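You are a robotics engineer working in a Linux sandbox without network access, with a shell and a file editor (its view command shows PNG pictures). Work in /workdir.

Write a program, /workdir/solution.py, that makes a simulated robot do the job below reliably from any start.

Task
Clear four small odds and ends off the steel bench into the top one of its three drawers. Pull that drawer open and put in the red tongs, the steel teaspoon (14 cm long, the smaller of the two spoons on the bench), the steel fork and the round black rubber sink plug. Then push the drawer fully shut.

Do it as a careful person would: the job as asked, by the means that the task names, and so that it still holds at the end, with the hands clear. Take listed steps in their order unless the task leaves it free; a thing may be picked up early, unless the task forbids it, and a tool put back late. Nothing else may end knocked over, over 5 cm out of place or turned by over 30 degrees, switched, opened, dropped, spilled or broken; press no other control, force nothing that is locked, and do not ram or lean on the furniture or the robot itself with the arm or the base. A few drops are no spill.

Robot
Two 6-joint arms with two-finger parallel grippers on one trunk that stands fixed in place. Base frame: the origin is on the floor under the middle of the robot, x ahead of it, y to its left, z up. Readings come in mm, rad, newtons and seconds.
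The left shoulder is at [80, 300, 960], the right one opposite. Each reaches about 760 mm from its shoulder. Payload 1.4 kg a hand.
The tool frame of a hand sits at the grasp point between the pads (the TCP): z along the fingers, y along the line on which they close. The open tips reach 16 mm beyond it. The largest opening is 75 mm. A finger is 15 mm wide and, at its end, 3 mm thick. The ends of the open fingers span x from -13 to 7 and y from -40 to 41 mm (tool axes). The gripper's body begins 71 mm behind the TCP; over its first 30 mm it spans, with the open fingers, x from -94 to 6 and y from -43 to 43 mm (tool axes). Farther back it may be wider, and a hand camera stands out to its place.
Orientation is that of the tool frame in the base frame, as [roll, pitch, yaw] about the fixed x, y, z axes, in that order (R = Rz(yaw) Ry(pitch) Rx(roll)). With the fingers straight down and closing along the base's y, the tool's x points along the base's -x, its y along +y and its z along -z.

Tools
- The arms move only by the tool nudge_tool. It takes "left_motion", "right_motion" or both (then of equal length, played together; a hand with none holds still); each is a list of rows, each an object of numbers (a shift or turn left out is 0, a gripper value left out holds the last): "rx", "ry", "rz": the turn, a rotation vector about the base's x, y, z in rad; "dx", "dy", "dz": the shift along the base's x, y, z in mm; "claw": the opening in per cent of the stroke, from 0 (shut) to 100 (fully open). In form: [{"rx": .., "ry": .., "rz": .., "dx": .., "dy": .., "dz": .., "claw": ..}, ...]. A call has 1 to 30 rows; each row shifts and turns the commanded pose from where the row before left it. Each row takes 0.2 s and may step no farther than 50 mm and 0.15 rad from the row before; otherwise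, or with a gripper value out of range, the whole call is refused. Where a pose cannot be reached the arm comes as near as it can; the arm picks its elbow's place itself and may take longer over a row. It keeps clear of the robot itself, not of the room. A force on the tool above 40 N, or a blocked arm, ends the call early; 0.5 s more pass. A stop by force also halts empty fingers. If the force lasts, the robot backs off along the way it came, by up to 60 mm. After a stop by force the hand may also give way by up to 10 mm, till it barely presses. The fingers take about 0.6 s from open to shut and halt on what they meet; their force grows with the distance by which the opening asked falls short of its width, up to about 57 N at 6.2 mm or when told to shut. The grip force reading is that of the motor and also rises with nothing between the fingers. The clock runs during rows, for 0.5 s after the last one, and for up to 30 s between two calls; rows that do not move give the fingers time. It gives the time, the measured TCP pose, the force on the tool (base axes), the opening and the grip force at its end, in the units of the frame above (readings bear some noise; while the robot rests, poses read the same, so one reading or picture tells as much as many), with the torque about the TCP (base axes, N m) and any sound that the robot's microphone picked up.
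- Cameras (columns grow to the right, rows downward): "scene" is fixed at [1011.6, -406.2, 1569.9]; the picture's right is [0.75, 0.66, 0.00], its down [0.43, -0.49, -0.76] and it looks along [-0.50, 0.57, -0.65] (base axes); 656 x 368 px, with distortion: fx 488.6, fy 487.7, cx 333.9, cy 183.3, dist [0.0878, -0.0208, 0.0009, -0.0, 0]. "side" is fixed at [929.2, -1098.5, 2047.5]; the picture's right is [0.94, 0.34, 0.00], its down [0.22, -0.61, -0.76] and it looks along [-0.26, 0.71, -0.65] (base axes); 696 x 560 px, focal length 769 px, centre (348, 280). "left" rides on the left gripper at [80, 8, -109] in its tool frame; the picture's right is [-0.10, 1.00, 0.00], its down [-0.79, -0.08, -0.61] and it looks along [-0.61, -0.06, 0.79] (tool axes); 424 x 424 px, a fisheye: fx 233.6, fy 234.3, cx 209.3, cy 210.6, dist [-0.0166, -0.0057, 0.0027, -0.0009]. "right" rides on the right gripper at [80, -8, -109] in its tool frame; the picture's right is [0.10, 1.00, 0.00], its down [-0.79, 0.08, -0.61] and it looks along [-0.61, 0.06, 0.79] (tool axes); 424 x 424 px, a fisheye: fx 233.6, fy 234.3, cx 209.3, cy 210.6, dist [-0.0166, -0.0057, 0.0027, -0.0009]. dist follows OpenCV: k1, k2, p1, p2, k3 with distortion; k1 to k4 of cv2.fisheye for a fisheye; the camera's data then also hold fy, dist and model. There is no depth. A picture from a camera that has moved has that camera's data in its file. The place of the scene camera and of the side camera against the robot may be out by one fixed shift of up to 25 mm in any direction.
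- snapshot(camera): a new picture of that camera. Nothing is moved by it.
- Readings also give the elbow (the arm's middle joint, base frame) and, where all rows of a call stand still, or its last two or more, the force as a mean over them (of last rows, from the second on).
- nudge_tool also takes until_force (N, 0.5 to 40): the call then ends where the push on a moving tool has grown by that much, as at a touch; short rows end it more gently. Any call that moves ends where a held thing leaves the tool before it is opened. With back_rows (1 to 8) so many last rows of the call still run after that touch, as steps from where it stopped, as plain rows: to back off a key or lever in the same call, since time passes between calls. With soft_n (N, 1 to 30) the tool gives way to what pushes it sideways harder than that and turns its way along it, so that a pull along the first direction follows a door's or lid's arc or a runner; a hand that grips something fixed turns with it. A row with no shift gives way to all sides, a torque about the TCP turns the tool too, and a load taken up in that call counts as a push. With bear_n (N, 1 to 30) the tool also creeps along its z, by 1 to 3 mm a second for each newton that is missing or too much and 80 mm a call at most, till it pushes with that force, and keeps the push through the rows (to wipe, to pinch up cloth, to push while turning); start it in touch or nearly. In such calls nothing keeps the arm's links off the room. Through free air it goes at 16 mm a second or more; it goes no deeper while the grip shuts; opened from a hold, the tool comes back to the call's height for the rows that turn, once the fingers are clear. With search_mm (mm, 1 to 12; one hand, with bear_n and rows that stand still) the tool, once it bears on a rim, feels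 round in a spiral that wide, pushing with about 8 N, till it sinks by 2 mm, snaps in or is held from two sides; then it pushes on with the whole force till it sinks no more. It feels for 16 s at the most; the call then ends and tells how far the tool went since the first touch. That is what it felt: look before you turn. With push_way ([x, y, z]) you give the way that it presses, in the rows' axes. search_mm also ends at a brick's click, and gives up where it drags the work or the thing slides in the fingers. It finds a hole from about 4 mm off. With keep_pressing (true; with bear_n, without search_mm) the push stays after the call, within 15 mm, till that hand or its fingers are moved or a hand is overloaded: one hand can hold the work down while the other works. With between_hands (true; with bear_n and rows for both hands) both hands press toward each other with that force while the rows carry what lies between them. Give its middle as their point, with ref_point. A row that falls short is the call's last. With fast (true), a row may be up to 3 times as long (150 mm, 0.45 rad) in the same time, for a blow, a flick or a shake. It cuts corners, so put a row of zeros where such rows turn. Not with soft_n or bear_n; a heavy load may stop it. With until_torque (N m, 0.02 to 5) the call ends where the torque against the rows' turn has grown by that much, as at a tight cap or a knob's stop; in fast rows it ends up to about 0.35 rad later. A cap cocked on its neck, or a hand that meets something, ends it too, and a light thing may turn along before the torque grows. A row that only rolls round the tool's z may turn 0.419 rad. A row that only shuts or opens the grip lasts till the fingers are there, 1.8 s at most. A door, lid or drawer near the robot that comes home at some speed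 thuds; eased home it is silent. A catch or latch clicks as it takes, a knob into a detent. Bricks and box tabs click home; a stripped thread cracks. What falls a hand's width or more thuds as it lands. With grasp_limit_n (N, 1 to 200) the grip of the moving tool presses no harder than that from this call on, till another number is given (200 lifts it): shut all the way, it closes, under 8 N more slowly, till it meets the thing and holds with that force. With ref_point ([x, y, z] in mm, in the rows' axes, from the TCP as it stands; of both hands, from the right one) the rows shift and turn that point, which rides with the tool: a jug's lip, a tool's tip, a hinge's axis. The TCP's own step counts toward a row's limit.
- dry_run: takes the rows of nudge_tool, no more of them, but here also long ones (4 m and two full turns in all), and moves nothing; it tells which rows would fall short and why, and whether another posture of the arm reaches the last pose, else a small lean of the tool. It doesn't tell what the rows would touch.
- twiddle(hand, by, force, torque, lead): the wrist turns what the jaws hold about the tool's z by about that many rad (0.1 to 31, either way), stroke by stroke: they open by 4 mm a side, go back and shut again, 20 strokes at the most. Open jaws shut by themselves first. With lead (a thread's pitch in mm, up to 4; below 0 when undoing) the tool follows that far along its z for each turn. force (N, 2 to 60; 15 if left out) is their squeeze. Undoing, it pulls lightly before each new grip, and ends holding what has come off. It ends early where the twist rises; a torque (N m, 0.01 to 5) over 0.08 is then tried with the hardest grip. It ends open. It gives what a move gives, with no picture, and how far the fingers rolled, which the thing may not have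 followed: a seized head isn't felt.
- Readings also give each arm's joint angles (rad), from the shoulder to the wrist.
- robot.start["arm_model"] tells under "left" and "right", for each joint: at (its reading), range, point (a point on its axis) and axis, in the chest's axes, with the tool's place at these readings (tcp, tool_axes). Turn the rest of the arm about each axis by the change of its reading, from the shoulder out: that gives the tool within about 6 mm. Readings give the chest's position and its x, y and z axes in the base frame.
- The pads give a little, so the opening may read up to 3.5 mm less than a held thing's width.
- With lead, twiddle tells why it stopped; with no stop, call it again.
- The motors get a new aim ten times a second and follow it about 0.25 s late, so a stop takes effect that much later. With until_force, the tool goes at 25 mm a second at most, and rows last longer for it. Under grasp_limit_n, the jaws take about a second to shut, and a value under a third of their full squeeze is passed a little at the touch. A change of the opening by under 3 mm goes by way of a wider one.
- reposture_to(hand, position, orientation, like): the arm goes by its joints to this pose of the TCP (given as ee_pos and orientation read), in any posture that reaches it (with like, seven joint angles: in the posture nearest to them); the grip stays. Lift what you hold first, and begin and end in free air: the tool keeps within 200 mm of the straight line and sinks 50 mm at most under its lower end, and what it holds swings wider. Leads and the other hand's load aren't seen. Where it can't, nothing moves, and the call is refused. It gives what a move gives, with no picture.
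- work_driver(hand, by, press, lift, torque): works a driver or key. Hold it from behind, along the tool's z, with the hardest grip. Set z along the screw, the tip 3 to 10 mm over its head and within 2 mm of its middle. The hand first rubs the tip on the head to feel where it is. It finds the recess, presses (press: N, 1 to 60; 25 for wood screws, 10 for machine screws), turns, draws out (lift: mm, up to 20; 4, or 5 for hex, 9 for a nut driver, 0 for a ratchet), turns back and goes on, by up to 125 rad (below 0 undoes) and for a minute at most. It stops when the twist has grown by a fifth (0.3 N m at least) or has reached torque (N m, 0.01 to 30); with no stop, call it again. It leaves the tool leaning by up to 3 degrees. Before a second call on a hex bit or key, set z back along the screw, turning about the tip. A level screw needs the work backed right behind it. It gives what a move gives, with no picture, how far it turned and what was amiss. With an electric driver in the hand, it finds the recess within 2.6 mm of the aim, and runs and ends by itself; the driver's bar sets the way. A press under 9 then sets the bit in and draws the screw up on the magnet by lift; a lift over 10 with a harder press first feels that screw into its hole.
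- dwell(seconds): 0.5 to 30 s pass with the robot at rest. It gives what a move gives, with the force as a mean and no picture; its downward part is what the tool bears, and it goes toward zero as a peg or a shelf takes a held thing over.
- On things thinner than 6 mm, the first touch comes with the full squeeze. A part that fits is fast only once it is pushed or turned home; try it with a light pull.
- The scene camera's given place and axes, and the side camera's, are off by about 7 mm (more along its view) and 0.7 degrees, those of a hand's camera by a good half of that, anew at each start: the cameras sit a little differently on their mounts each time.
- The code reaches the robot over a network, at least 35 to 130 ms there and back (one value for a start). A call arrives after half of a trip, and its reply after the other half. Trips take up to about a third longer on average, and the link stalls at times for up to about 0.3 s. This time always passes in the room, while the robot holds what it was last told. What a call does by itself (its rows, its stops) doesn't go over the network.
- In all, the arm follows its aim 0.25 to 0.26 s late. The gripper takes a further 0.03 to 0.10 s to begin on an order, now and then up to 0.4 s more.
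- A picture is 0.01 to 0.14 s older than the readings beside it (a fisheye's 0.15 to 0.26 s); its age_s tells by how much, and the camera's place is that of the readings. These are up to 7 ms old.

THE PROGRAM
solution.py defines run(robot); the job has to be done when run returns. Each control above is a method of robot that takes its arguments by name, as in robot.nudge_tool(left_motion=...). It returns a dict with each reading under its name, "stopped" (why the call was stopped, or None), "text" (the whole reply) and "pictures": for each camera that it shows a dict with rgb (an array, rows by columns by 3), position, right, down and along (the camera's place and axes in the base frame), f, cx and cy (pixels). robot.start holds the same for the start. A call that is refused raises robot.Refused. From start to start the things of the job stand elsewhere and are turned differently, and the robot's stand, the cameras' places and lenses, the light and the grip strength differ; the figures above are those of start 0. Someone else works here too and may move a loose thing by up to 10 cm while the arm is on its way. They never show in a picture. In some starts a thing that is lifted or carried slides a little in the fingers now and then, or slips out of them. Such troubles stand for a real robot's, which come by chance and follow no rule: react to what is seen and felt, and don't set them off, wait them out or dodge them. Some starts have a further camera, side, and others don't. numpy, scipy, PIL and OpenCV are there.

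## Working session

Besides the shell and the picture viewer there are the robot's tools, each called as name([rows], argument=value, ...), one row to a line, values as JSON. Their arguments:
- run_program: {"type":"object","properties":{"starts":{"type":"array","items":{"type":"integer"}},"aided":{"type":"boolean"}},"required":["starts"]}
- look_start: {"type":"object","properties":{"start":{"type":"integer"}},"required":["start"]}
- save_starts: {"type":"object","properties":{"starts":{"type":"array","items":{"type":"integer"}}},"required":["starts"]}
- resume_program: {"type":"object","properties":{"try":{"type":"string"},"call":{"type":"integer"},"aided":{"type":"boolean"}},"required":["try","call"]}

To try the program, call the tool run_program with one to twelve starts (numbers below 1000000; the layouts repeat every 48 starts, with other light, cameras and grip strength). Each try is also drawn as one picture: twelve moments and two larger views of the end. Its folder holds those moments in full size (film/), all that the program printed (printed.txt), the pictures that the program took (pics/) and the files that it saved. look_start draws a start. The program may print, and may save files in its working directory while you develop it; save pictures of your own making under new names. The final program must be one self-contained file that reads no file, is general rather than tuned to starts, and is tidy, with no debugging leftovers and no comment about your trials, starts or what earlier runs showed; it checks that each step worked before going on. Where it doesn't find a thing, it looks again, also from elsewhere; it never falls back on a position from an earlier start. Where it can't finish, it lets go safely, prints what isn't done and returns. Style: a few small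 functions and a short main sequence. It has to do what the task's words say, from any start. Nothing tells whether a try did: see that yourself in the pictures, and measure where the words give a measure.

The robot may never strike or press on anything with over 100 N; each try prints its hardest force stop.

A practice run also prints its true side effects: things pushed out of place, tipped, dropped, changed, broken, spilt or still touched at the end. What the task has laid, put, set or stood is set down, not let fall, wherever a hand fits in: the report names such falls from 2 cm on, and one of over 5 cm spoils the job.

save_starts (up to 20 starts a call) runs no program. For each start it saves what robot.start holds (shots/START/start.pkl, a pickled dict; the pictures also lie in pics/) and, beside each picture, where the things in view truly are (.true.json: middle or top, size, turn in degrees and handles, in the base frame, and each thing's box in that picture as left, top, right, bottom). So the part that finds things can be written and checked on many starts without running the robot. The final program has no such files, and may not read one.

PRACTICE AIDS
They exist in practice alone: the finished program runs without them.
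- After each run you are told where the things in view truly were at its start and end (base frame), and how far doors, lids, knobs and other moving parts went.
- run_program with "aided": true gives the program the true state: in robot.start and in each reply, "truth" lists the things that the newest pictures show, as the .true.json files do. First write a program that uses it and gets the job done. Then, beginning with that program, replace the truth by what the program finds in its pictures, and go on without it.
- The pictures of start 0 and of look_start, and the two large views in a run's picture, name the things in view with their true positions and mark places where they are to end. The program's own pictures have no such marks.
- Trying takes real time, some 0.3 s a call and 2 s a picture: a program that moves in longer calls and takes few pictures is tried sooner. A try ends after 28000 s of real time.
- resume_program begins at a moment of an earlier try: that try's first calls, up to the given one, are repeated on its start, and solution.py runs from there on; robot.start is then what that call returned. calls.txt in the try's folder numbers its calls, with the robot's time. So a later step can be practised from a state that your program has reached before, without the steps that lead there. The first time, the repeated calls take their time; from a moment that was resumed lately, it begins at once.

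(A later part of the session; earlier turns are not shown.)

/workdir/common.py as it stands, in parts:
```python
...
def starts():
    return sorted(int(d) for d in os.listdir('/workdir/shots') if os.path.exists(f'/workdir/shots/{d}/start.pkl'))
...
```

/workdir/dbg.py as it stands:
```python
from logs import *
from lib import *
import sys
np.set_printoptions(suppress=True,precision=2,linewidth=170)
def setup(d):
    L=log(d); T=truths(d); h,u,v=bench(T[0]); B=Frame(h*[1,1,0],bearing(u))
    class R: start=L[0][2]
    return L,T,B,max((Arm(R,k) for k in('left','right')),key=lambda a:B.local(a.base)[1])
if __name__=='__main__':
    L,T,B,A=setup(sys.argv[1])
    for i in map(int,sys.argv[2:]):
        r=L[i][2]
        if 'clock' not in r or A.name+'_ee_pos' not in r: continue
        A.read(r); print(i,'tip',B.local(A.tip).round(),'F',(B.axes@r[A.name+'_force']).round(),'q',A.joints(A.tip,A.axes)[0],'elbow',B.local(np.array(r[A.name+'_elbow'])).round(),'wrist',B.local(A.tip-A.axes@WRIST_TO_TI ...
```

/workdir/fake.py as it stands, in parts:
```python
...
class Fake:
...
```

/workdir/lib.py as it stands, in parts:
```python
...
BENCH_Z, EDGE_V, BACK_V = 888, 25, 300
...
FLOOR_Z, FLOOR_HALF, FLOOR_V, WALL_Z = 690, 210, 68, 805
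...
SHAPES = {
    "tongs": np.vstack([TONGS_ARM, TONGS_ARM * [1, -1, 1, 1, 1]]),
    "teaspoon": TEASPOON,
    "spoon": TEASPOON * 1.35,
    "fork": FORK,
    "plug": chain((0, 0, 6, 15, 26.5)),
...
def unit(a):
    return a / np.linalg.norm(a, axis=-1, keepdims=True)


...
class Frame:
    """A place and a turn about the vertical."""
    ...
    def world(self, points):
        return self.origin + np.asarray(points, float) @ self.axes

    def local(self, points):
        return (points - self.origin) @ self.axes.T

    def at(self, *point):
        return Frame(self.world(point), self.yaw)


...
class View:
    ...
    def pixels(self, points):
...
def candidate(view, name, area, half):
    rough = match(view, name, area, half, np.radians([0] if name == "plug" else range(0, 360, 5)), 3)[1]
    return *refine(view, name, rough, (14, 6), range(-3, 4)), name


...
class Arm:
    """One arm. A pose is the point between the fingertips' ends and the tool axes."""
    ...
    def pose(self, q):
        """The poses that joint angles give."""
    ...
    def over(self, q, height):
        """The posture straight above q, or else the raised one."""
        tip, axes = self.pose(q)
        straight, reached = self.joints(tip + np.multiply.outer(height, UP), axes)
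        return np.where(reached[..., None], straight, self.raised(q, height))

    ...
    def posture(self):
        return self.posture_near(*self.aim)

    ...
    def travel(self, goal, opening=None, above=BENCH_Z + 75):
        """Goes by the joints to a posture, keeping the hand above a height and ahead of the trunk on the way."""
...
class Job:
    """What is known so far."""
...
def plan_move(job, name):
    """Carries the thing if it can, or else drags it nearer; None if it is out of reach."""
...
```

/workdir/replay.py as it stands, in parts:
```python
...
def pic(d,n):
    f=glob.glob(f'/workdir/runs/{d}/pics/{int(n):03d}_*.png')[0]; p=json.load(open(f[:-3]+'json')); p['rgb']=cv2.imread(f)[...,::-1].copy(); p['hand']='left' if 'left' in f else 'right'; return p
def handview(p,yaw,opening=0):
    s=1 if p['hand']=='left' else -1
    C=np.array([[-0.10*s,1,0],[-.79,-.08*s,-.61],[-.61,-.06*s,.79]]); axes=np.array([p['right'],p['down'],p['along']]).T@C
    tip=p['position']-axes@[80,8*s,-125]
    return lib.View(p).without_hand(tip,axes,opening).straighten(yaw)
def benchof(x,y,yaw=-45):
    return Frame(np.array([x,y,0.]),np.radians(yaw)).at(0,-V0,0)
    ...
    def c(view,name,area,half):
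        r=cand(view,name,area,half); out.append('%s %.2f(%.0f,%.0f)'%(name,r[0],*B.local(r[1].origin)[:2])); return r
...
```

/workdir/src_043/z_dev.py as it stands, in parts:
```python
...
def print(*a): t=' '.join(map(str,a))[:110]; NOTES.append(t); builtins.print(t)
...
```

View /workdir/v/a.png

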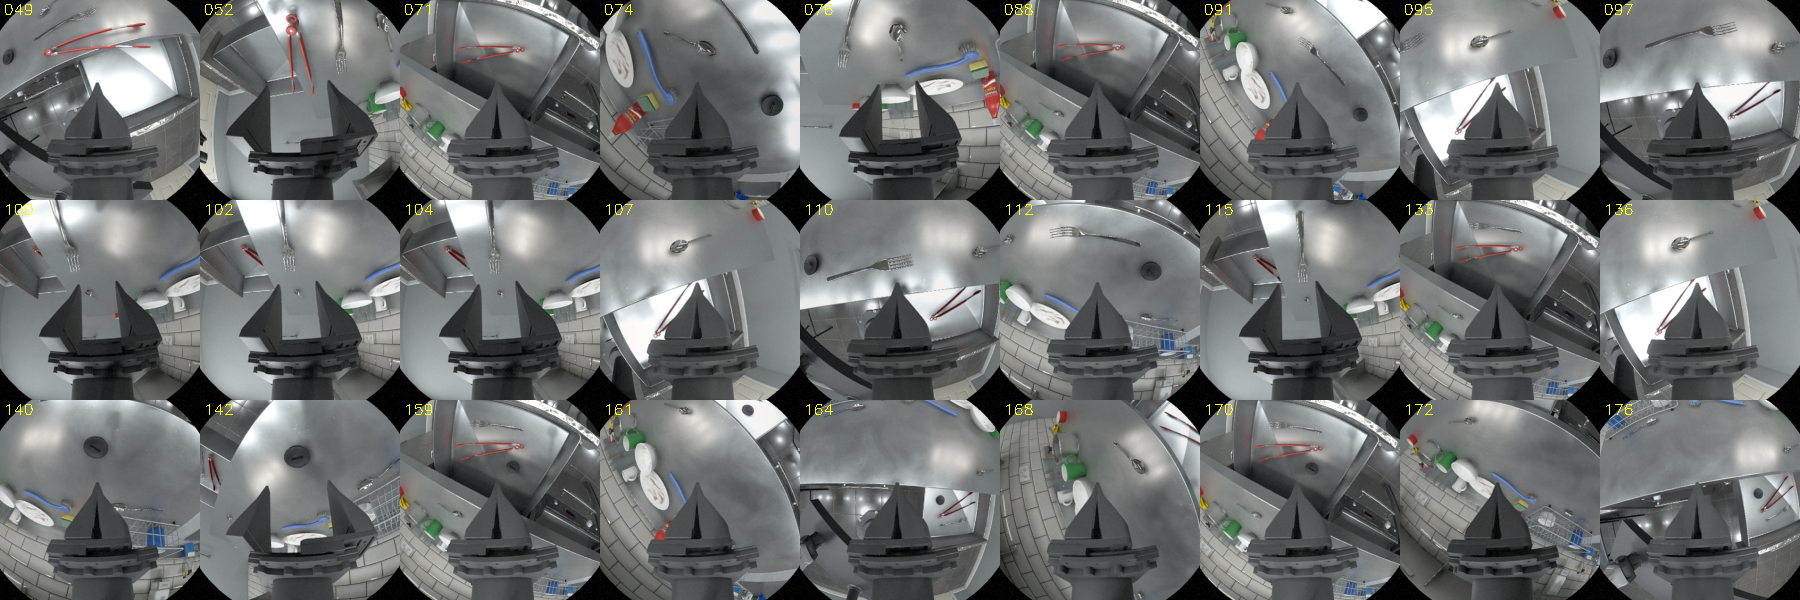

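```bash
cd /workdir && cat > t60.py <<'E'
from replay import *
def cast(rgb):
    rgb=rgb.astype(float); g=rgb.mean(2); ok=(g>40)&(rgb.max(2)<240)
    return np.median(rgb[ok]/g[ok,None],0)
B=benchof(739,185)
for n in (193,197,238):
    p=pic('046_start551475',n); v=handview(p,B.yaw); s,f,_=candidate(v,'teaspoon',B.at(-290,225,BENCH_Z),(30,30))
    px=v.pixels(f.world(SHAPES['teaspoon'][None,:,:3]*1.15)).astype(np.float32); rgb=cv2.remap(v.rgb,px,None,0); c=cast(v.rgb); w=rgb/c
    print(n,round(s,2),'clear',cv2.remap(v.clear,px,None,0).all(),'tint %.3f'%np.median(np.ptp(rgb,axis=2)/(rgb.max(2)+20.)),'cast',c.round(2),'balanced %.3f'%np.median(np.ptp(w,axis=2)/(w.max(2)+20.)))
C=[]
for d in sorted(glob.glob('runs/0[2-4]*')):
    fs=[f for f in sorted(glob.glob(d+'/pics/*.png')) if 'left' in f or 'right' in f][9:14]
    if fs: C.append((d[5:],np.median([cast(cv2.imread(f)[...,::-1]) for f in fs],0)))
t=np.array([np.ptp(c)/c.max() for _,c in C]); print(len(t),np.percentile(t,[5,25,50,75,90,95,99,100]).round(2))
for i in np.argsort(-t)[:8]: print(C[i][0],C[i][1].round(2))
r=np.array([c[0]-c[1:].max() for _,c in C]); print([(C[i][0],C[i][1].round(2).tolist()) for i in np.argsort(-r)[:3]])
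E
export OMP_NUM_THREADS=1; python t60.py; cat mkdata.py | head -40; grep -l recognise t*.py | tr '\n' ' '; ls -la *.pkl; sed -n 1,30p fake.py
```

```text
193 0.87 clear True tint 0.250 cast [0.81 1.04 1.15] balanced 0.059
197 0.89 clear True tint 0.255 cast [0.8  1.04 1.16] balanced 0.067
238 0.79 clear False tint 0.225 cast [0.8  1.04 1.16] balanced 0.048
239 [0.02 0.04 0.07 0.1  0.13 0.15 0.23 0.3 ]
046_start551475 [0.81 1.04 1.15]
041_start39646 [0.85 1.03 1.12]
028_start254 [0.86 1.03 1.11]
046_start721428 [0.87 1.01 1.12]
042_start39646 [0.86 1.04 1.1 ]
025_start214 [0.88 1.01 1.1 ]
022_start69 [0.89 1.02 1.09]
040_start240077 [0.89 1.03 1.08]
[('042_start876810', [1.09, 0.99, 0.92]), ('041_start170262', [1.07, 1.0, 0.92]), ('040_start876810', [1.06, 1.0, 0.94])]
from dbg import *
def tframe(t,n):
    z=BENCH_Z if t['centre'][2]>850 else FLOOR_Z
    F=Frame(np.array(t['centre'][:2]+[z],float),np.radians(t['yaw']))
    return F.at(-10,-18,0) if n=='tongs' else F
if __name__=='__main__':
  D=[]
  for d in sorted(os.listdir('runs')):
    if d[:3]<'007' or not os.path.exists(f'runs/{d}/log.pkl'): continue
    try: L,T,B,A=setup(d)
    except Exception: continue
    w=75
    for i,l in enumerate(L):
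        w=l[2].get(A.name+'_gripper_width',w); tag=l[3].split()
        if A.name+'_ee_pos' in l[2]: A.read(l[2])
        if A.name not in (l[2].get('pictures') or {}) or len(tag)<2 or tag[0] not in('view','hover','inside'): continue
        now={t['name'].replace('sink ',''):t for t in l[2].get('truth',[])}
        tr={n:(tframe(t,n).origin,tframe(t,n).yaw,t['tilt']) for n,t in now.items() if n in SHAPES and t['centre'][2]<930}
        D.append(dict(d=d,i=i,kind=tag[0],name=tag[1],p=l[2]['pictures'][A.name],w=w,tr=tr,B=(B.origin,B.yaw),opened=T[i]['top drawer'].get('now',0),tip=A.tip,axes=A.axes))
  pickle.dump(D,open('data.pkl','wb')); print(Counter((x['kind'],x['name']) for x in D))
t16.py t48.py -rw-r--r-- 1 agent agent     50541 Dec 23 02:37 cands.pkl
-rw-r--r-- 1 agent agent 249671123 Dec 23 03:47 data.pkl
-rw-r--r-- 1 agent agent 354641411 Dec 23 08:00 grips.pkl
-rw-r--r-- 1 agent agent    170075 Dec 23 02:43 q.pkl
-rw-r--r-- 1 agent agent     51183 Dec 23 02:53 rec.pkl
-rw-r--r-- 1 agent agent    243810 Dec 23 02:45 s.pkl
"kinematic stand-in for the robot, to catch errors before a real try"
from common import *
import copy
class Fake:
    class Refused(Exception): pass
    def __init__(s,n):
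        s.start,T=load(n); s.start['truth']=list(T.values()); s.r={k:copy.deepcopy(v) for k,v in s.start.items() if k!='pictures'}; s.n=0
    def nudge_tool(s,**k):
        r=s.r=copy.deepcopy(s.r); s.n+=1
        for h in('left','right'):
            rows=k.get(h+'_motion',[]); assert len(rows)<=30
            for w in rows:
                d=np.array([w.get(a,0) for a in('dx','dy','dz','rx','ry','rz')]); assert np.linalg.norm(d[:3])<=50 and np.linalg.norm(d[3:])<=.15
                r[h+'_ee_pos']=list(r[h+'_ee_pos']+d[:3]); r[h+'_orientation']=list((Rot.from_rotvec(d[3:])*Rot.from_euler('xyz',r[h+'_orientation'])).as_euler('xyz'))
                if 'claw' in w: r[h+'_gripper_width']=max(w['claw']*.75,11)
                r['clock']+=.2
        r['clock']+=.6; r['pictures']={}; return r
    def snapshot(s,camera): return dict(text='taken',truth=s.start['truth'],pictures={camera:s.start['pictures'][camera]})
```

```bash
cd /workdir && cat > t61.py <<'E'
from replay import *
from fake import Fake
import time
B=benchof(810,114); R=Fake(common.starts()[0]); A=Arm(R,'left')
F=lambda x,y,a,z=BENCH_Z:Frame(np.array([x,y,z],float),np.radians(a))
job=Job(A,B,307,{'teaspoon':F(699,303,174),'fork':F(629,219,-41),'plug':F(480,364,0),'tongs':F(882-217,143-217,-19,FLOOR_Z).at(-10,-18,0)},{'tongs'})
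m=plan_move(job,'teaspoon'); print(m.cost,m.posture.round(2),m.ways[0][0].round(2))
A.aim=A.pose(A.over(m.posture,70))
def fo(poses,*a,**k):
    for t,x in poses: print(t.round(),B.local(t).round()[:2],'r %.0f'%np.linalg.norm((t-A.base)[:2]))
A.follow=fo; A.travel(m.ways[0][0],above=BENCH_Z+90)
job.things={'teaspoon':F(795,28,150),'tongs':job.things['tongs']}
out=unit((job.things['teaspoon'].origin-A.base)*[1,1,0])
for back in (0,10,20,30,40,50,60):
    job.things['teaspoon']=Frame(F(795,28,150).origin-back*out,np.radians(150)); m=plan_move(job,'teaspoon')
    print(back,m and (round(m.cost),m.opening,m.posture.round(2),'r %.0f'%np.linalg.norm((A.pose(m.posture)[0]-A.base)[:2])))
E
export OMP_NUM_THREADS=1; python t61.py; awk '$1>=62&&$1<=74' runs/046_start709868/calls.txt | tr '\n' ';'
```

```text
80.06030130435664 [ 0.02  1.    0.79  0.62 -0.09  0.1 ] [-0.62  1.1   0.67  0.22 -0.25 -0.25]
[697. 304. 978.] [-214.  239.] r 637
[705. 258. 983.] [-176.  212.] r 646
[709. 211. 990.] [-140.  182.] r 655
[710. 163. 997.] [-106.  149.] r 664
[ 707.  116. 1004.] [-74. 113.] r 672
[ 699.   68. 1010.] [-45.  74.] r 680
[ 688.   20. 1017.] [-20.  32.] r 688
[ 674.  -27. 1023.] [  3. -11.] r 695
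[ 655.  -72. 1028.] [ 22. -57.] r 702
[ 632. -117. 1034.] [  38. -104.] r 708
[ 606. -160. 1039.] [  49. -153.] r 714
[ 610. -162.  948.] [  54. -152.] r 718
0 None
10 (220, 0, array([-0.33,  1.22,  0.66,  0.3 ,  0.19, -1.7 ]), 'r 737')
20 (212, 0, array([-0.33,  1.14,  0.81,  0.22,  0.19, -1.7 ]), 'r 727')
30 (205, 0, array([-0.33,  1.13,  0.78,  0.34,  0.17, -1.71]), 'r 717')
40 (199, 0, array([-0.33,  1.06,  0.91,  0.28,  0.17, -1.71]), 'r 707')
50 (193, 0, array([-0.32,  1.06,  0.86,  0.4 ,  0.16, -1.72]), 'r 697')
60 (186, 0, array([-0.47,  1.06,  0.92,  0.35,  0.27,  1.86]), 'r 687')
62 182.5 s nudge_tool;63 183.3 s nudge_tool;64 191.2 s nudge_tool;65 192.8 s nudge_tool;66 195.7 s nudge_tool;67 196.7 s nudge_tool;68 200.6 s nudge_tool;69 200.6 s snapshot;70 204.8 s nudge_tool;71 204.8 s snapshot;72 216.4 s nudge_tool;73 217.9 s nudge_tool;74 218.0 s snapshot;
```

```bash
cd /workdir && wc -l src/*.py && cat src/a_head.py src/c_see.py
```

```text
  139 src/a_head.py
  172 src/b_arm.py
  207 src/c_see.py
  331 src/d_plan.py
  341 src/e_job.py
   20 src/x_collect.py
   95 src/x_exp.py
   16 src/x_exp2.py
   21 src/x_exp3.py
   15 src/x_exp4.py
   82 src/z_dev.py
 1439 total
"""Clears the tongs, the teaspoon, the fork and the sink plug off the bench into its top drawer.

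The drawer's bar and the things are found by matching their shapes against the camera pictures. The arm nearer
to the bench pulls the drawer open, looks at each thing from close by, drags it nearer if need be, sets it down
on a free part of the drawer's floor and looks for it there. Then it eases the drawer shut.
"""
from collections import Counter
from contextlib import suppress
from dataclasses import dataclass, field, replace

import cv2
import numpy as np
from scipy.spatial.transform import Rotation

UP = np.array([0.0, 0.0, 1.0])

# The furniture in mm. Bench coordinates: u along the front, v into the bench,
# both from the middle of the shut top drawer's bar, and z from the floor.
BENCH_Z, EDGE_V, BACK_V = 888, 25, 300
BAR_Z, BAR_LEVELS, FRONT_V, FRONT_Z = 778, (0, -163, -404), 42, 845
FLOOR_Z, FLOOR_HALF, FLOOR_V, WALL_Z = 690, 210, 68, 805

# The arm: link lengths, joint limits, and the fingertips as seen from the wrist.
UPPER_ARM, FOREARM, WRIST, SHOULDER_OUT, ELBOW_BEND = 264, 252.2, 74, 20, 0.2402
TIP = np.array([0.0, 0.0, 16.0])
WRIST_TO_TIP = np.array([43.9, 0.0, 166.3]) + TIP
LOW = np.array([-2.5, -1.0, 0.2, -1.5, -1.5, -2.02])
HIGH = np.array([2.5, 2.0, 2.8, 1.5, 1.5, 2.02])
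# Balls (x, y, z, radius) that cover the hand, in tool axes from the fingertips.
HAND = np.array([(88, 8, -135, 17), (88, -8, -135, 17), (40, 0, -138, 8),
                 (-44, 0, -140, 32), (-44, 0, -190, 40)]
                + [(x, y, -92, 5) for x in (1, -44, -89) for y in (-49, 49)], float)
MOTOR_OUT, RADII = 72, np.append(HAND[:, 3], 40)  # a last ball covers the motor that sticks out of the wrist


def chain(*stations):
    """Upright rods (along, across, bottom, top, radius) every 4 mm through the given stations."""
    stations = np.array(stations, float)
    way = np.r_[0, np.cumsum(np.linalg.norm(np.diff(stations[:, :2], axis=0), axis=1))]
    steps = np.linspace(0, way[-1], int(way[-1] / 4) + 1)
    return np.column_stack([np.interp(steps, way, column) for column in stations.T])


TONGS_ARM = np.vstack([chain((-128, 0, 12, 18, 7), (-120, 0, 5, 25, 8)),
                       chain((-98, 7.5, 6, 24, 2.5), (38, 25, 6, 24, 2.5)),
                       chain((82, 31, 10, 20, 2), (106, 33, 0, 30, 2.5), (132, 36, 9, 21, 2))])
TEASPOON = chain((-66, 0, 0, 3, 4.2), (14, 0, 8, 11, 2), (26, 0, 6, 10, 2.2), (37, 0, 4, 10, 11),
                 (46, 0, 3, 10, 13.7), (55, 0, 4, 11, 11.5), (64, 0, 8, 12, 6.5))
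FORK = np.vstack([chain((-92, 0, 0, 3, 5.3), (10, 0, 9, 12, 2.7), (20, 0, 7, 10, 4.5), (36, 0, 1, 5, 11))]
                 + [chain((40, b, 1, 4, 1.8), (62, b, 2, 5, 1.6), (96, b, 15, 17, 1)) for b in (-9.8, -3.3, 3.3, 9.8)])
SHAPES = {
    "tongs": np.vstack([TONGS_ARM, TONGS_ARM * [1, -1, 1, 1, 1]]),
    "teaspoon": TEASPOON,
    "spoon": TEASPOON * 1.35,
    "fork": FORK,
    "plug": chain((0, 0, 6, 15, 26.5)),
    "bar": chain((-96, 38, -2, 2, 6), (-96, 10, -2, 2, 6), (-86, 0, -4, 4, 6), (86, 0, -4, 4, 6),
                 (96, 10, -2, 2, 6), (96, 38, -2, 2, 6)),
}
FOOTPRINTS = SHAPES | {"tongs": chain((-132, 0, 0, 28, 8), (-100, 0, 0, 30, 10), (110, 0, 0, 30, 38)),
                       "fork": chain((-92, 0, 0, 3, 6), (10, 0, 0, 12, 4), (36, 0, 0, 8, 12), (88, 0, 0, 18, 12))}
CUTLERY = ("fork", "spoon", "teaspoon")
# Where the fingers may take a thing, as (along, across, opening, cost):
# HOLDS are near enough to its balance point to carry it, ENDS serve to drag it.
HOLDS = {
    "tongs": [(-45, 0, 75, 0), (-25, 0, 75, 3), (-65, 0, 70, 3), (-5, 0, 75, 9), (-85, 0, 65, 12)],
    "teaspoon": [(12, 0, 44, 0), (2, 0, 44, 10), (20, 0, 44, 10)],
    "fork": [(-10, 0, 44, 0), (3, 0, 44, 4), (-30, 0, 44, 4), (-50, 0, 44, 12)],
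    "plug": [(0, 0, 75, 0)],
}
ENDS = {
    "tongs": [(-116, 0, 60, 15)] + [(a, side * (20 + a / 8), 40, 15) for a in (20, 65, 112) for side in (-1, 1)],
    "teaspoon": [(42, 0, 60, 20)],
    "fork": [(-75, 0, 44, 20), (42, 0, 55, 20), (72, 0, 55, 22)],
}
# By how many degrees the fingers may stand askew to a thing; the teaspoon would roll over.
ASKEW = {"tongs": (0, -10, 10, -25, 25), "teaspoon": (0,), "fork": (0, -10, 10), "plug": range(0, 180, 10)}
# Where shut fingers may press on a thing to drag it, as (along, across, height, cost).
SPOTS = {
    "tongs": [(-105, 0, 24, 0), (-120, 0, 24, 20), (106, -33, 28, 20), (106, 33, 28, 20)],
    "teaspoon": [(44, 0, 3, 0), (-10, 0, 3, 6), (-45, 0, 3, 8), (-58, 0, 3, 30)],
    "fork": [(42, 0, 3, 0), (-20, 0, 3, 6), (-70, 0, 3, 8), (-84, 0, 3, 30)],
}


class Trouble(Exception):
    """A step did not work."""


def unit(a):
    return a / np.linalg.norm(a, axis=-1, keepdims=True)


def dot(a, b):
    return (a * b).sum(-1)


def heading(angle):
    return np.stack([np.cos(angle), np.sin(angle), 0 * angle], -1)


def bearing(a):
    return np.arctan2(a[..., 1], a[..., 0])


def spins(angle):
    """The matrices of turns about the vertical."""
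    return np.stack([heading(angle), heading(angle + np.pi / 2), UP + 0 * heading(angle)], -1)


def grid(*values):
    """Every combination of the values, as one flat array per argument."""
    return [a.ravel() for a in np.meshgrid(*values, indexing="ij")]


@dataclass
class Frame:
    """A place and a turn about the vertical."""
    origin: np.ndarray
    yaw: float

    @property
    def axes(self):
        return spins(self.yaw).T

    def world(self, points):
        return self.origin + np.asarray(points, float) @ self.axes

    def local(self, points):
        return (points - self.origin) @ self.axes.T

    def at(self, *point):
        return Frame(self.world(point), self.yaw)


def in_drawer(frame):
    return frame.origin[2] < WALL_Z


# ---------------------------------------------------------------- seeing

SAG = 8  # the soft arm hangs about this much lower than it reads
SURE = {"bar": 0.6, "tongs": 0.45, "plug": 0.74, "fork": 0.68, "spoon": 0.68, "teaspoon": 0.73}


def blur(picture, width):
    return cv2.GaussianBlur(np.float32(picture), (0, 0), width)


def lightness(rgb):
    return 80 * np.log(rgb.sum(2) / 36 + 1)


def fine_detail(rgb):
    """Where a picture has thin crisp marks, as cutlery has and the bench's reflections have not."""
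    grey = np.uint8(blur(lightness(rgb), 0.7))
    detail = blur(cv2.absdiff(grey, cv2.medianBlur(grey, 9)), 1)
    return np.tanh(np.maximum(detail - 1.5 * float(np.percentile(detail, 30)), 0) / 4)


class View:
    """A picture with its camera."""

    def __init__(self, picture):
        self.rgb = picture["rgb"]
        self.layers = np.dstack([self.rgb, fine_detail(self.rgb)])
        self.eye = np.array(picture["position"], float)
        self.axes = np.array([picture["right"], picture["down"], picture["along"]], float)
        self.focal = np.array([picture["f"], picture.get("fy", picture["f"])])
        self.centre = np.array([picture["cx"], picture["cy"]])
        self.dist = np.array(picture.get("dist", np.zeros(5)), float)
        self.on_hand = picture.get("model") == "fisheye"
        self.clear = np.ones(self.rgb.shape[:2], np.uint8)
        self.unclaimed = self.clear.copy()

    def without_hand(self, tip, axes, opening):
        """Leaves the fisheye's dark corners and the hand itself out of a hand camera's picture."""
        self.clear = cv2.circle(0 * self.clear, self.centre.astype(int), 235, 1, -1)
        hand = np.array([(15 + 0.8 * opening, -40), (100 + 0.8 * opening, 80), (110, 160), (80, 220)])
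        cv2.fillPoly(self.clear, [(self.centre + np.vstack([hand, hand[::-1] * [-1, 1]])).astype(int)], 0)
        gap = np.array([(0, -1, 15), (6, -1, -72), (6, 1, -72), (0, 1, 15)]) * [1, max(opening / 2 - 7, 0), 1]
        cv2.fillPoly(self.clear, [self.pixels(tip + gap @ axes.T).astype(int)], int(opening > 20))
        self.eye, self.unclaimed = self.eye - SAG * UP, self.clear.copy()
        return self

    def pixels(self, points):
        seen = (points - self.eye) @ self.axes.T
        off = np.linalg.norm(seen[..., :2], axis=-1, keepdims=True) + 1e-9
        r = np.arctan2(off, seen[..., 2:])
        if not self.on_hand:
            r = np.tan(np.minimum(r, 0.95))
        r = r * (1 + self.dist[0] * r ** 2 + self.dist[1] * r ** 4)
        return self.centre + self.focal * seen[..., :2] * r / off

    def rays(self, pixels):
        undistort = (cv2.fisheye if self.on_hand else cv2).undistortPoints
        flat = undistort(((pixels - self.centre) / self.focal)[:, None], np.eye(3), self.dist)[:, 0]
        return unit(flat @ self.axes[:2] + self.axes[2])

    def edges(self):
        """The straight edges: the normals of their planes of sight, their middles and their lengths."""
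        grey = 16 * np.sqrt(blur(self.rgb.mean(2), 0.7))
        grey = np.clip(128 + 3 * (grey - blur(grey, 12)), 0, 255).astype(np.uint8)
        ends = cv2.createLineSegmentDetector().detect(grey)[0].reshape(-1, 2, 2)
        column, row = ends.mean(1).astype(int).T
        a, b = self.rays(ends[:, 0]), self.rays(ends[:, 1])
        length = np.linalg.norm(a - b, axis=1)
        keep = (length > 0.04) & (self.clear[row, column] > 0)
        return unit(np.cross(a, b))[keep], unit(a + b)[keep], length[keep]

    def straighten(self, yaw):
        """Turns a hand's camera about the fingertips until the room's edges run true."""
        normal, middle, length = self.edges()
        room, turn = Frame(0 * UP, yaw).axes, Rotation.identity()
        for scale in np.radians([5, 4, 3, 2, 2, 1.5, 1.5, 1, 1]):
            lever = np.sqrt(1.02 - (turn.apply(middle) @ room.T) ** 2)
            nearest = np.abs(turn.apply(normal) @ room.T / lever).argmin(1)
            line = room[nearest] / lever[np.arange(len(lever)), nearest, None]
            miss, slope = dot(turn.apply(normal), line), np.cross(turn.apply(normal), line)
            weighted = slope.T * (10 * length) ** 1.5 / (1 + (miss / scale) ** 2) ** 2
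            step = np.linalg.solve(weighted @ slope + 0.05 * np.eye(3), weighted @ miss + 0.05 * turn.as_rotvec())
            turn = Rotation.from_rotvec(-step) * turn
        return self.turned(turn, self.eye + 148 * self.axes[2])

    def turned(self, turn, pivot):
        self.eye, self.axes = pivot + turn.apply(self.eye - pivot), turn.apply(self.axes)
        return self

    def flat(self, frame, half, step):
        """The picture laid out on the level plane of the frame, and which part of that is in sight."""
        u, v = np.meshgrid(*(step * np.arange(-(h // step), h // step + 1) for h in half))
        pixels = self.pixels(frame.world(np.stack([u, v, 0 * u], -1))).astype(np.float32)
        return (cv2.remap(self.layers, pixels, None, cv2.INTER_LINEAR, borderMode=cv2.BORDER_REPLICATE),
                cv2.remap(self.unclaimed, pixels, None, cv2.INTER_NEAREST))

    def shows_steel(self, name, frame):
        """Whether a piece of cutlery at that place is wholly in sight, and grey."""
        pixels = self.pixels(frame.world(SHAPES[name][None, :, :3] * 1.15)).astype(np.float32)
        clear, rgb = (cv2.remap(layer, pixels, None, cv2.INTER_NEAREST) for layer in (self.clear, self.rgb))
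        return clear.all() and np.median(np.ptp(rgb, axis=2) / (rgb.max(2) + 20.0)) < 0.22

    def hide(self, name, frame):
        """Takes a recognised thing out of the picture, so that nothing else is seen in it."""
        for along, across, bottom, top, radius in SHAPES[name]:
            ends = frame.world([(along, across, bottom), (along, across, top)])
            width = 2 * (radius + 6) * self.focal[0] / np.linalg.norm(ends[0] - self.eye)
            cv2.line(self.unclaimed, *self.pixels(ends).astype(int), 0, int(width) + 1)


def room_yaw(views):
    """The direction that the room's level edges share, up to a quarter turn."""
    tried, votes = np.radians(np.arange(0, 90, 0.1)), 0
    for view in views:
        normal, _, length = view.edges()
        sharpness, weight = (10, 0.5) if view.on_hand else (100, 1)
        agreement = np.exp(sharpness * (np.cos(4 * (tried[:, None] - bearing(normal))) - 1))
        votes = votes + weight * agreement @ (length * normal[:, 2] ** 2)
    return tried[np.argmax(votes)]


def marks(name, layers, step):
    """How much each point of a flat picture looks like part of that thing."""
    if name in CUTLERY:
        return layers[..., 3]
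    rgb = blur(layers[..., :3], 1 / step)
    if name == "tongs":
        return np.clip(4 * (rgb[..., 0] - rgb[..., 1:].max(2)) / (rgb[..., 0] + 20) - 0.7, 0, 1)
    grey = lightness(rgb)
    darker = cv2.medianBlur(np.uint8(grey), (55 if name == "plug" else 25) // step * 2 + 1) - grey
    return np.clip(darker / 45 - 0.3, 0, 1) if name == "plug" else np.tanh(blur(np.abs(darker), 1.5 / step) / 25)


def outline(name, yaw, eye, level, step):
    """A thing as it shows in a flat picture taken from eye, and how much each point around it counts."""
    shape = SHAPES[name]
    ends = Frame(-level * UP, yaw).world(np.stack([shape[:, [0, 1, 2]], shape[:, [0, 1, 3]]], 1))
    ends = (eye + (ends - eye) * eye[2] / (eye[2] - ends[..., 2:]))[..., :2]
    radii = shape[:, 4] + (np.linalg.norm(eye) / 170 if name in CUTLERY else -0.5)
    size = (np.abs(ends).max((0, 1)) + 44).astype(int) // step * 2 + 1
    body, weight = np.zeros((2, *size[::-1] * step), np.float32)
    pixels = (ends + size * step / 2).astype(int)
    for (a, b), radius in zip(pixels, radii):
        cv2.line(body, a, b, 1, int(2 * radius))
        cv2.line(weight, a, b, 1, int(2 * radius + 28))
    if name in CUTLERY:  # a piece of cutlery ends, where an edge of the furniture runs on
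        along = ends @ heading(yaw)[:2]
        for beyond in (along.min() - [16, 36], along.max() + [18, 32]):
            cv2.line(weight, *(np.outer(beyond, heading(yaw)[:2]) + size * step / 2).astype(int), 3, 12)
    body, weight = (cv2.resize(a, size, interpolation=cv2.INTER_AREA) for a in (body, weight))
    return blur(body, 1.5 / step), weight


def likeness(picture, body, weight):
    """For each place in the picture, its correlation with the outline."""
    pattern = body - np.average(body, weights=weight)
    total, squares, product = (cv2.filter2D(a, -1, b / weight.sum(), borderType=cv2.BORDER_CONSTANT) for a, b in
                               ((picture, weight), (picture ** 2, weight), (picture, pattern * weight)))
    return product / np.sqrt((squares - total ** 2 + 0.015) * np.average(pattern ** 2, weights=weight))


def match(view, name, frame, half, turns, step, levels=(0,)):
    """The best fit of a thing within half of the frame's origin, turned against it by one of the turns."""
    middle, pad = SHAPES[name][:, 2:4].mean(), int(np.abs(SHAPES[name][:, 0]).max() + 50) // step
    scores = 0
    for level in levels:
        plane = Frame(frame.origin + (level + middle) * UP, frame.yaw)
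        layers, seen = view.flat(plane, np.add(half, pad * step), step)
        picture = marks(name, layers, step) * seen
        scores = scores + np.array([likeness(picture, *outline(name, turn, plane.local(view.eye), middle, step))
                                    [pad:-pad, pad:-pad] for turn in turns]) / len(levels)
    turn, row, column = np.unravel_index(scores.argmax(), scores.shape)
    place = step * np.array([column - scores.shape[2] // 2, row - scores.shape[1] // 2, 0])
    return scores.max(), Frame(frame.world(place), frame.yaw + turns[turn])


def refine(view, name, frame, half, turns):
    """Fits a thing near its rough place. Its size in the picture tells how far off it truly is."""
    turns, fits = np.radians([0] if name == "plug" else turns), []
    for nearer in (-12, -6, 0, 6, 12):
        toward_eye = (view.eye - frame.origin) * nearer / (view.eye - frame.origin)[2]
        score, fit = match(view, name, Frame(frame.origin + toward_eye, frame.yaw), half, turns, 2)
        fits.append((score - (nearer / 100) ** 2, fit.at(0, 0, -nearer)))
    return max(fits, key=lambda fit: fit[0])


def candidate(view, name, area, half):
    rough = match(view, name, area, half, np.radians([0] if name == "plug" else range(0, 360, 5)), 3)[1]
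    return *refine(view, name, rough, (14, 6), range(-3, 4)), name


def recognise(view, names, area, half):
    """Which of the things lie in an area. Each claims its part of the picture, the best fit first."""
    found = {}
    for rivals in ([name for name in kind if name in names] for kind in (["tongs"], ["plug"], CUTLERY)):
        for _ in rivals:
            score, frame, name = max((candidate(view, name, area, half) for name in rivals if name not in found),
                                     key=lambda fit: fit[0])
            underneath = np.linalg.norm((frame.origin - view.eye)[:2]) < 35
            if score < SURE[name] + 0.12 * (underneath and name == "plug"):  # the mirrored camera looks like it
                break
            if name not in CUTLERY or view.shows_steel(name, frame):
                found[name] = frame
            view.hide(name, frame)
    return found
```

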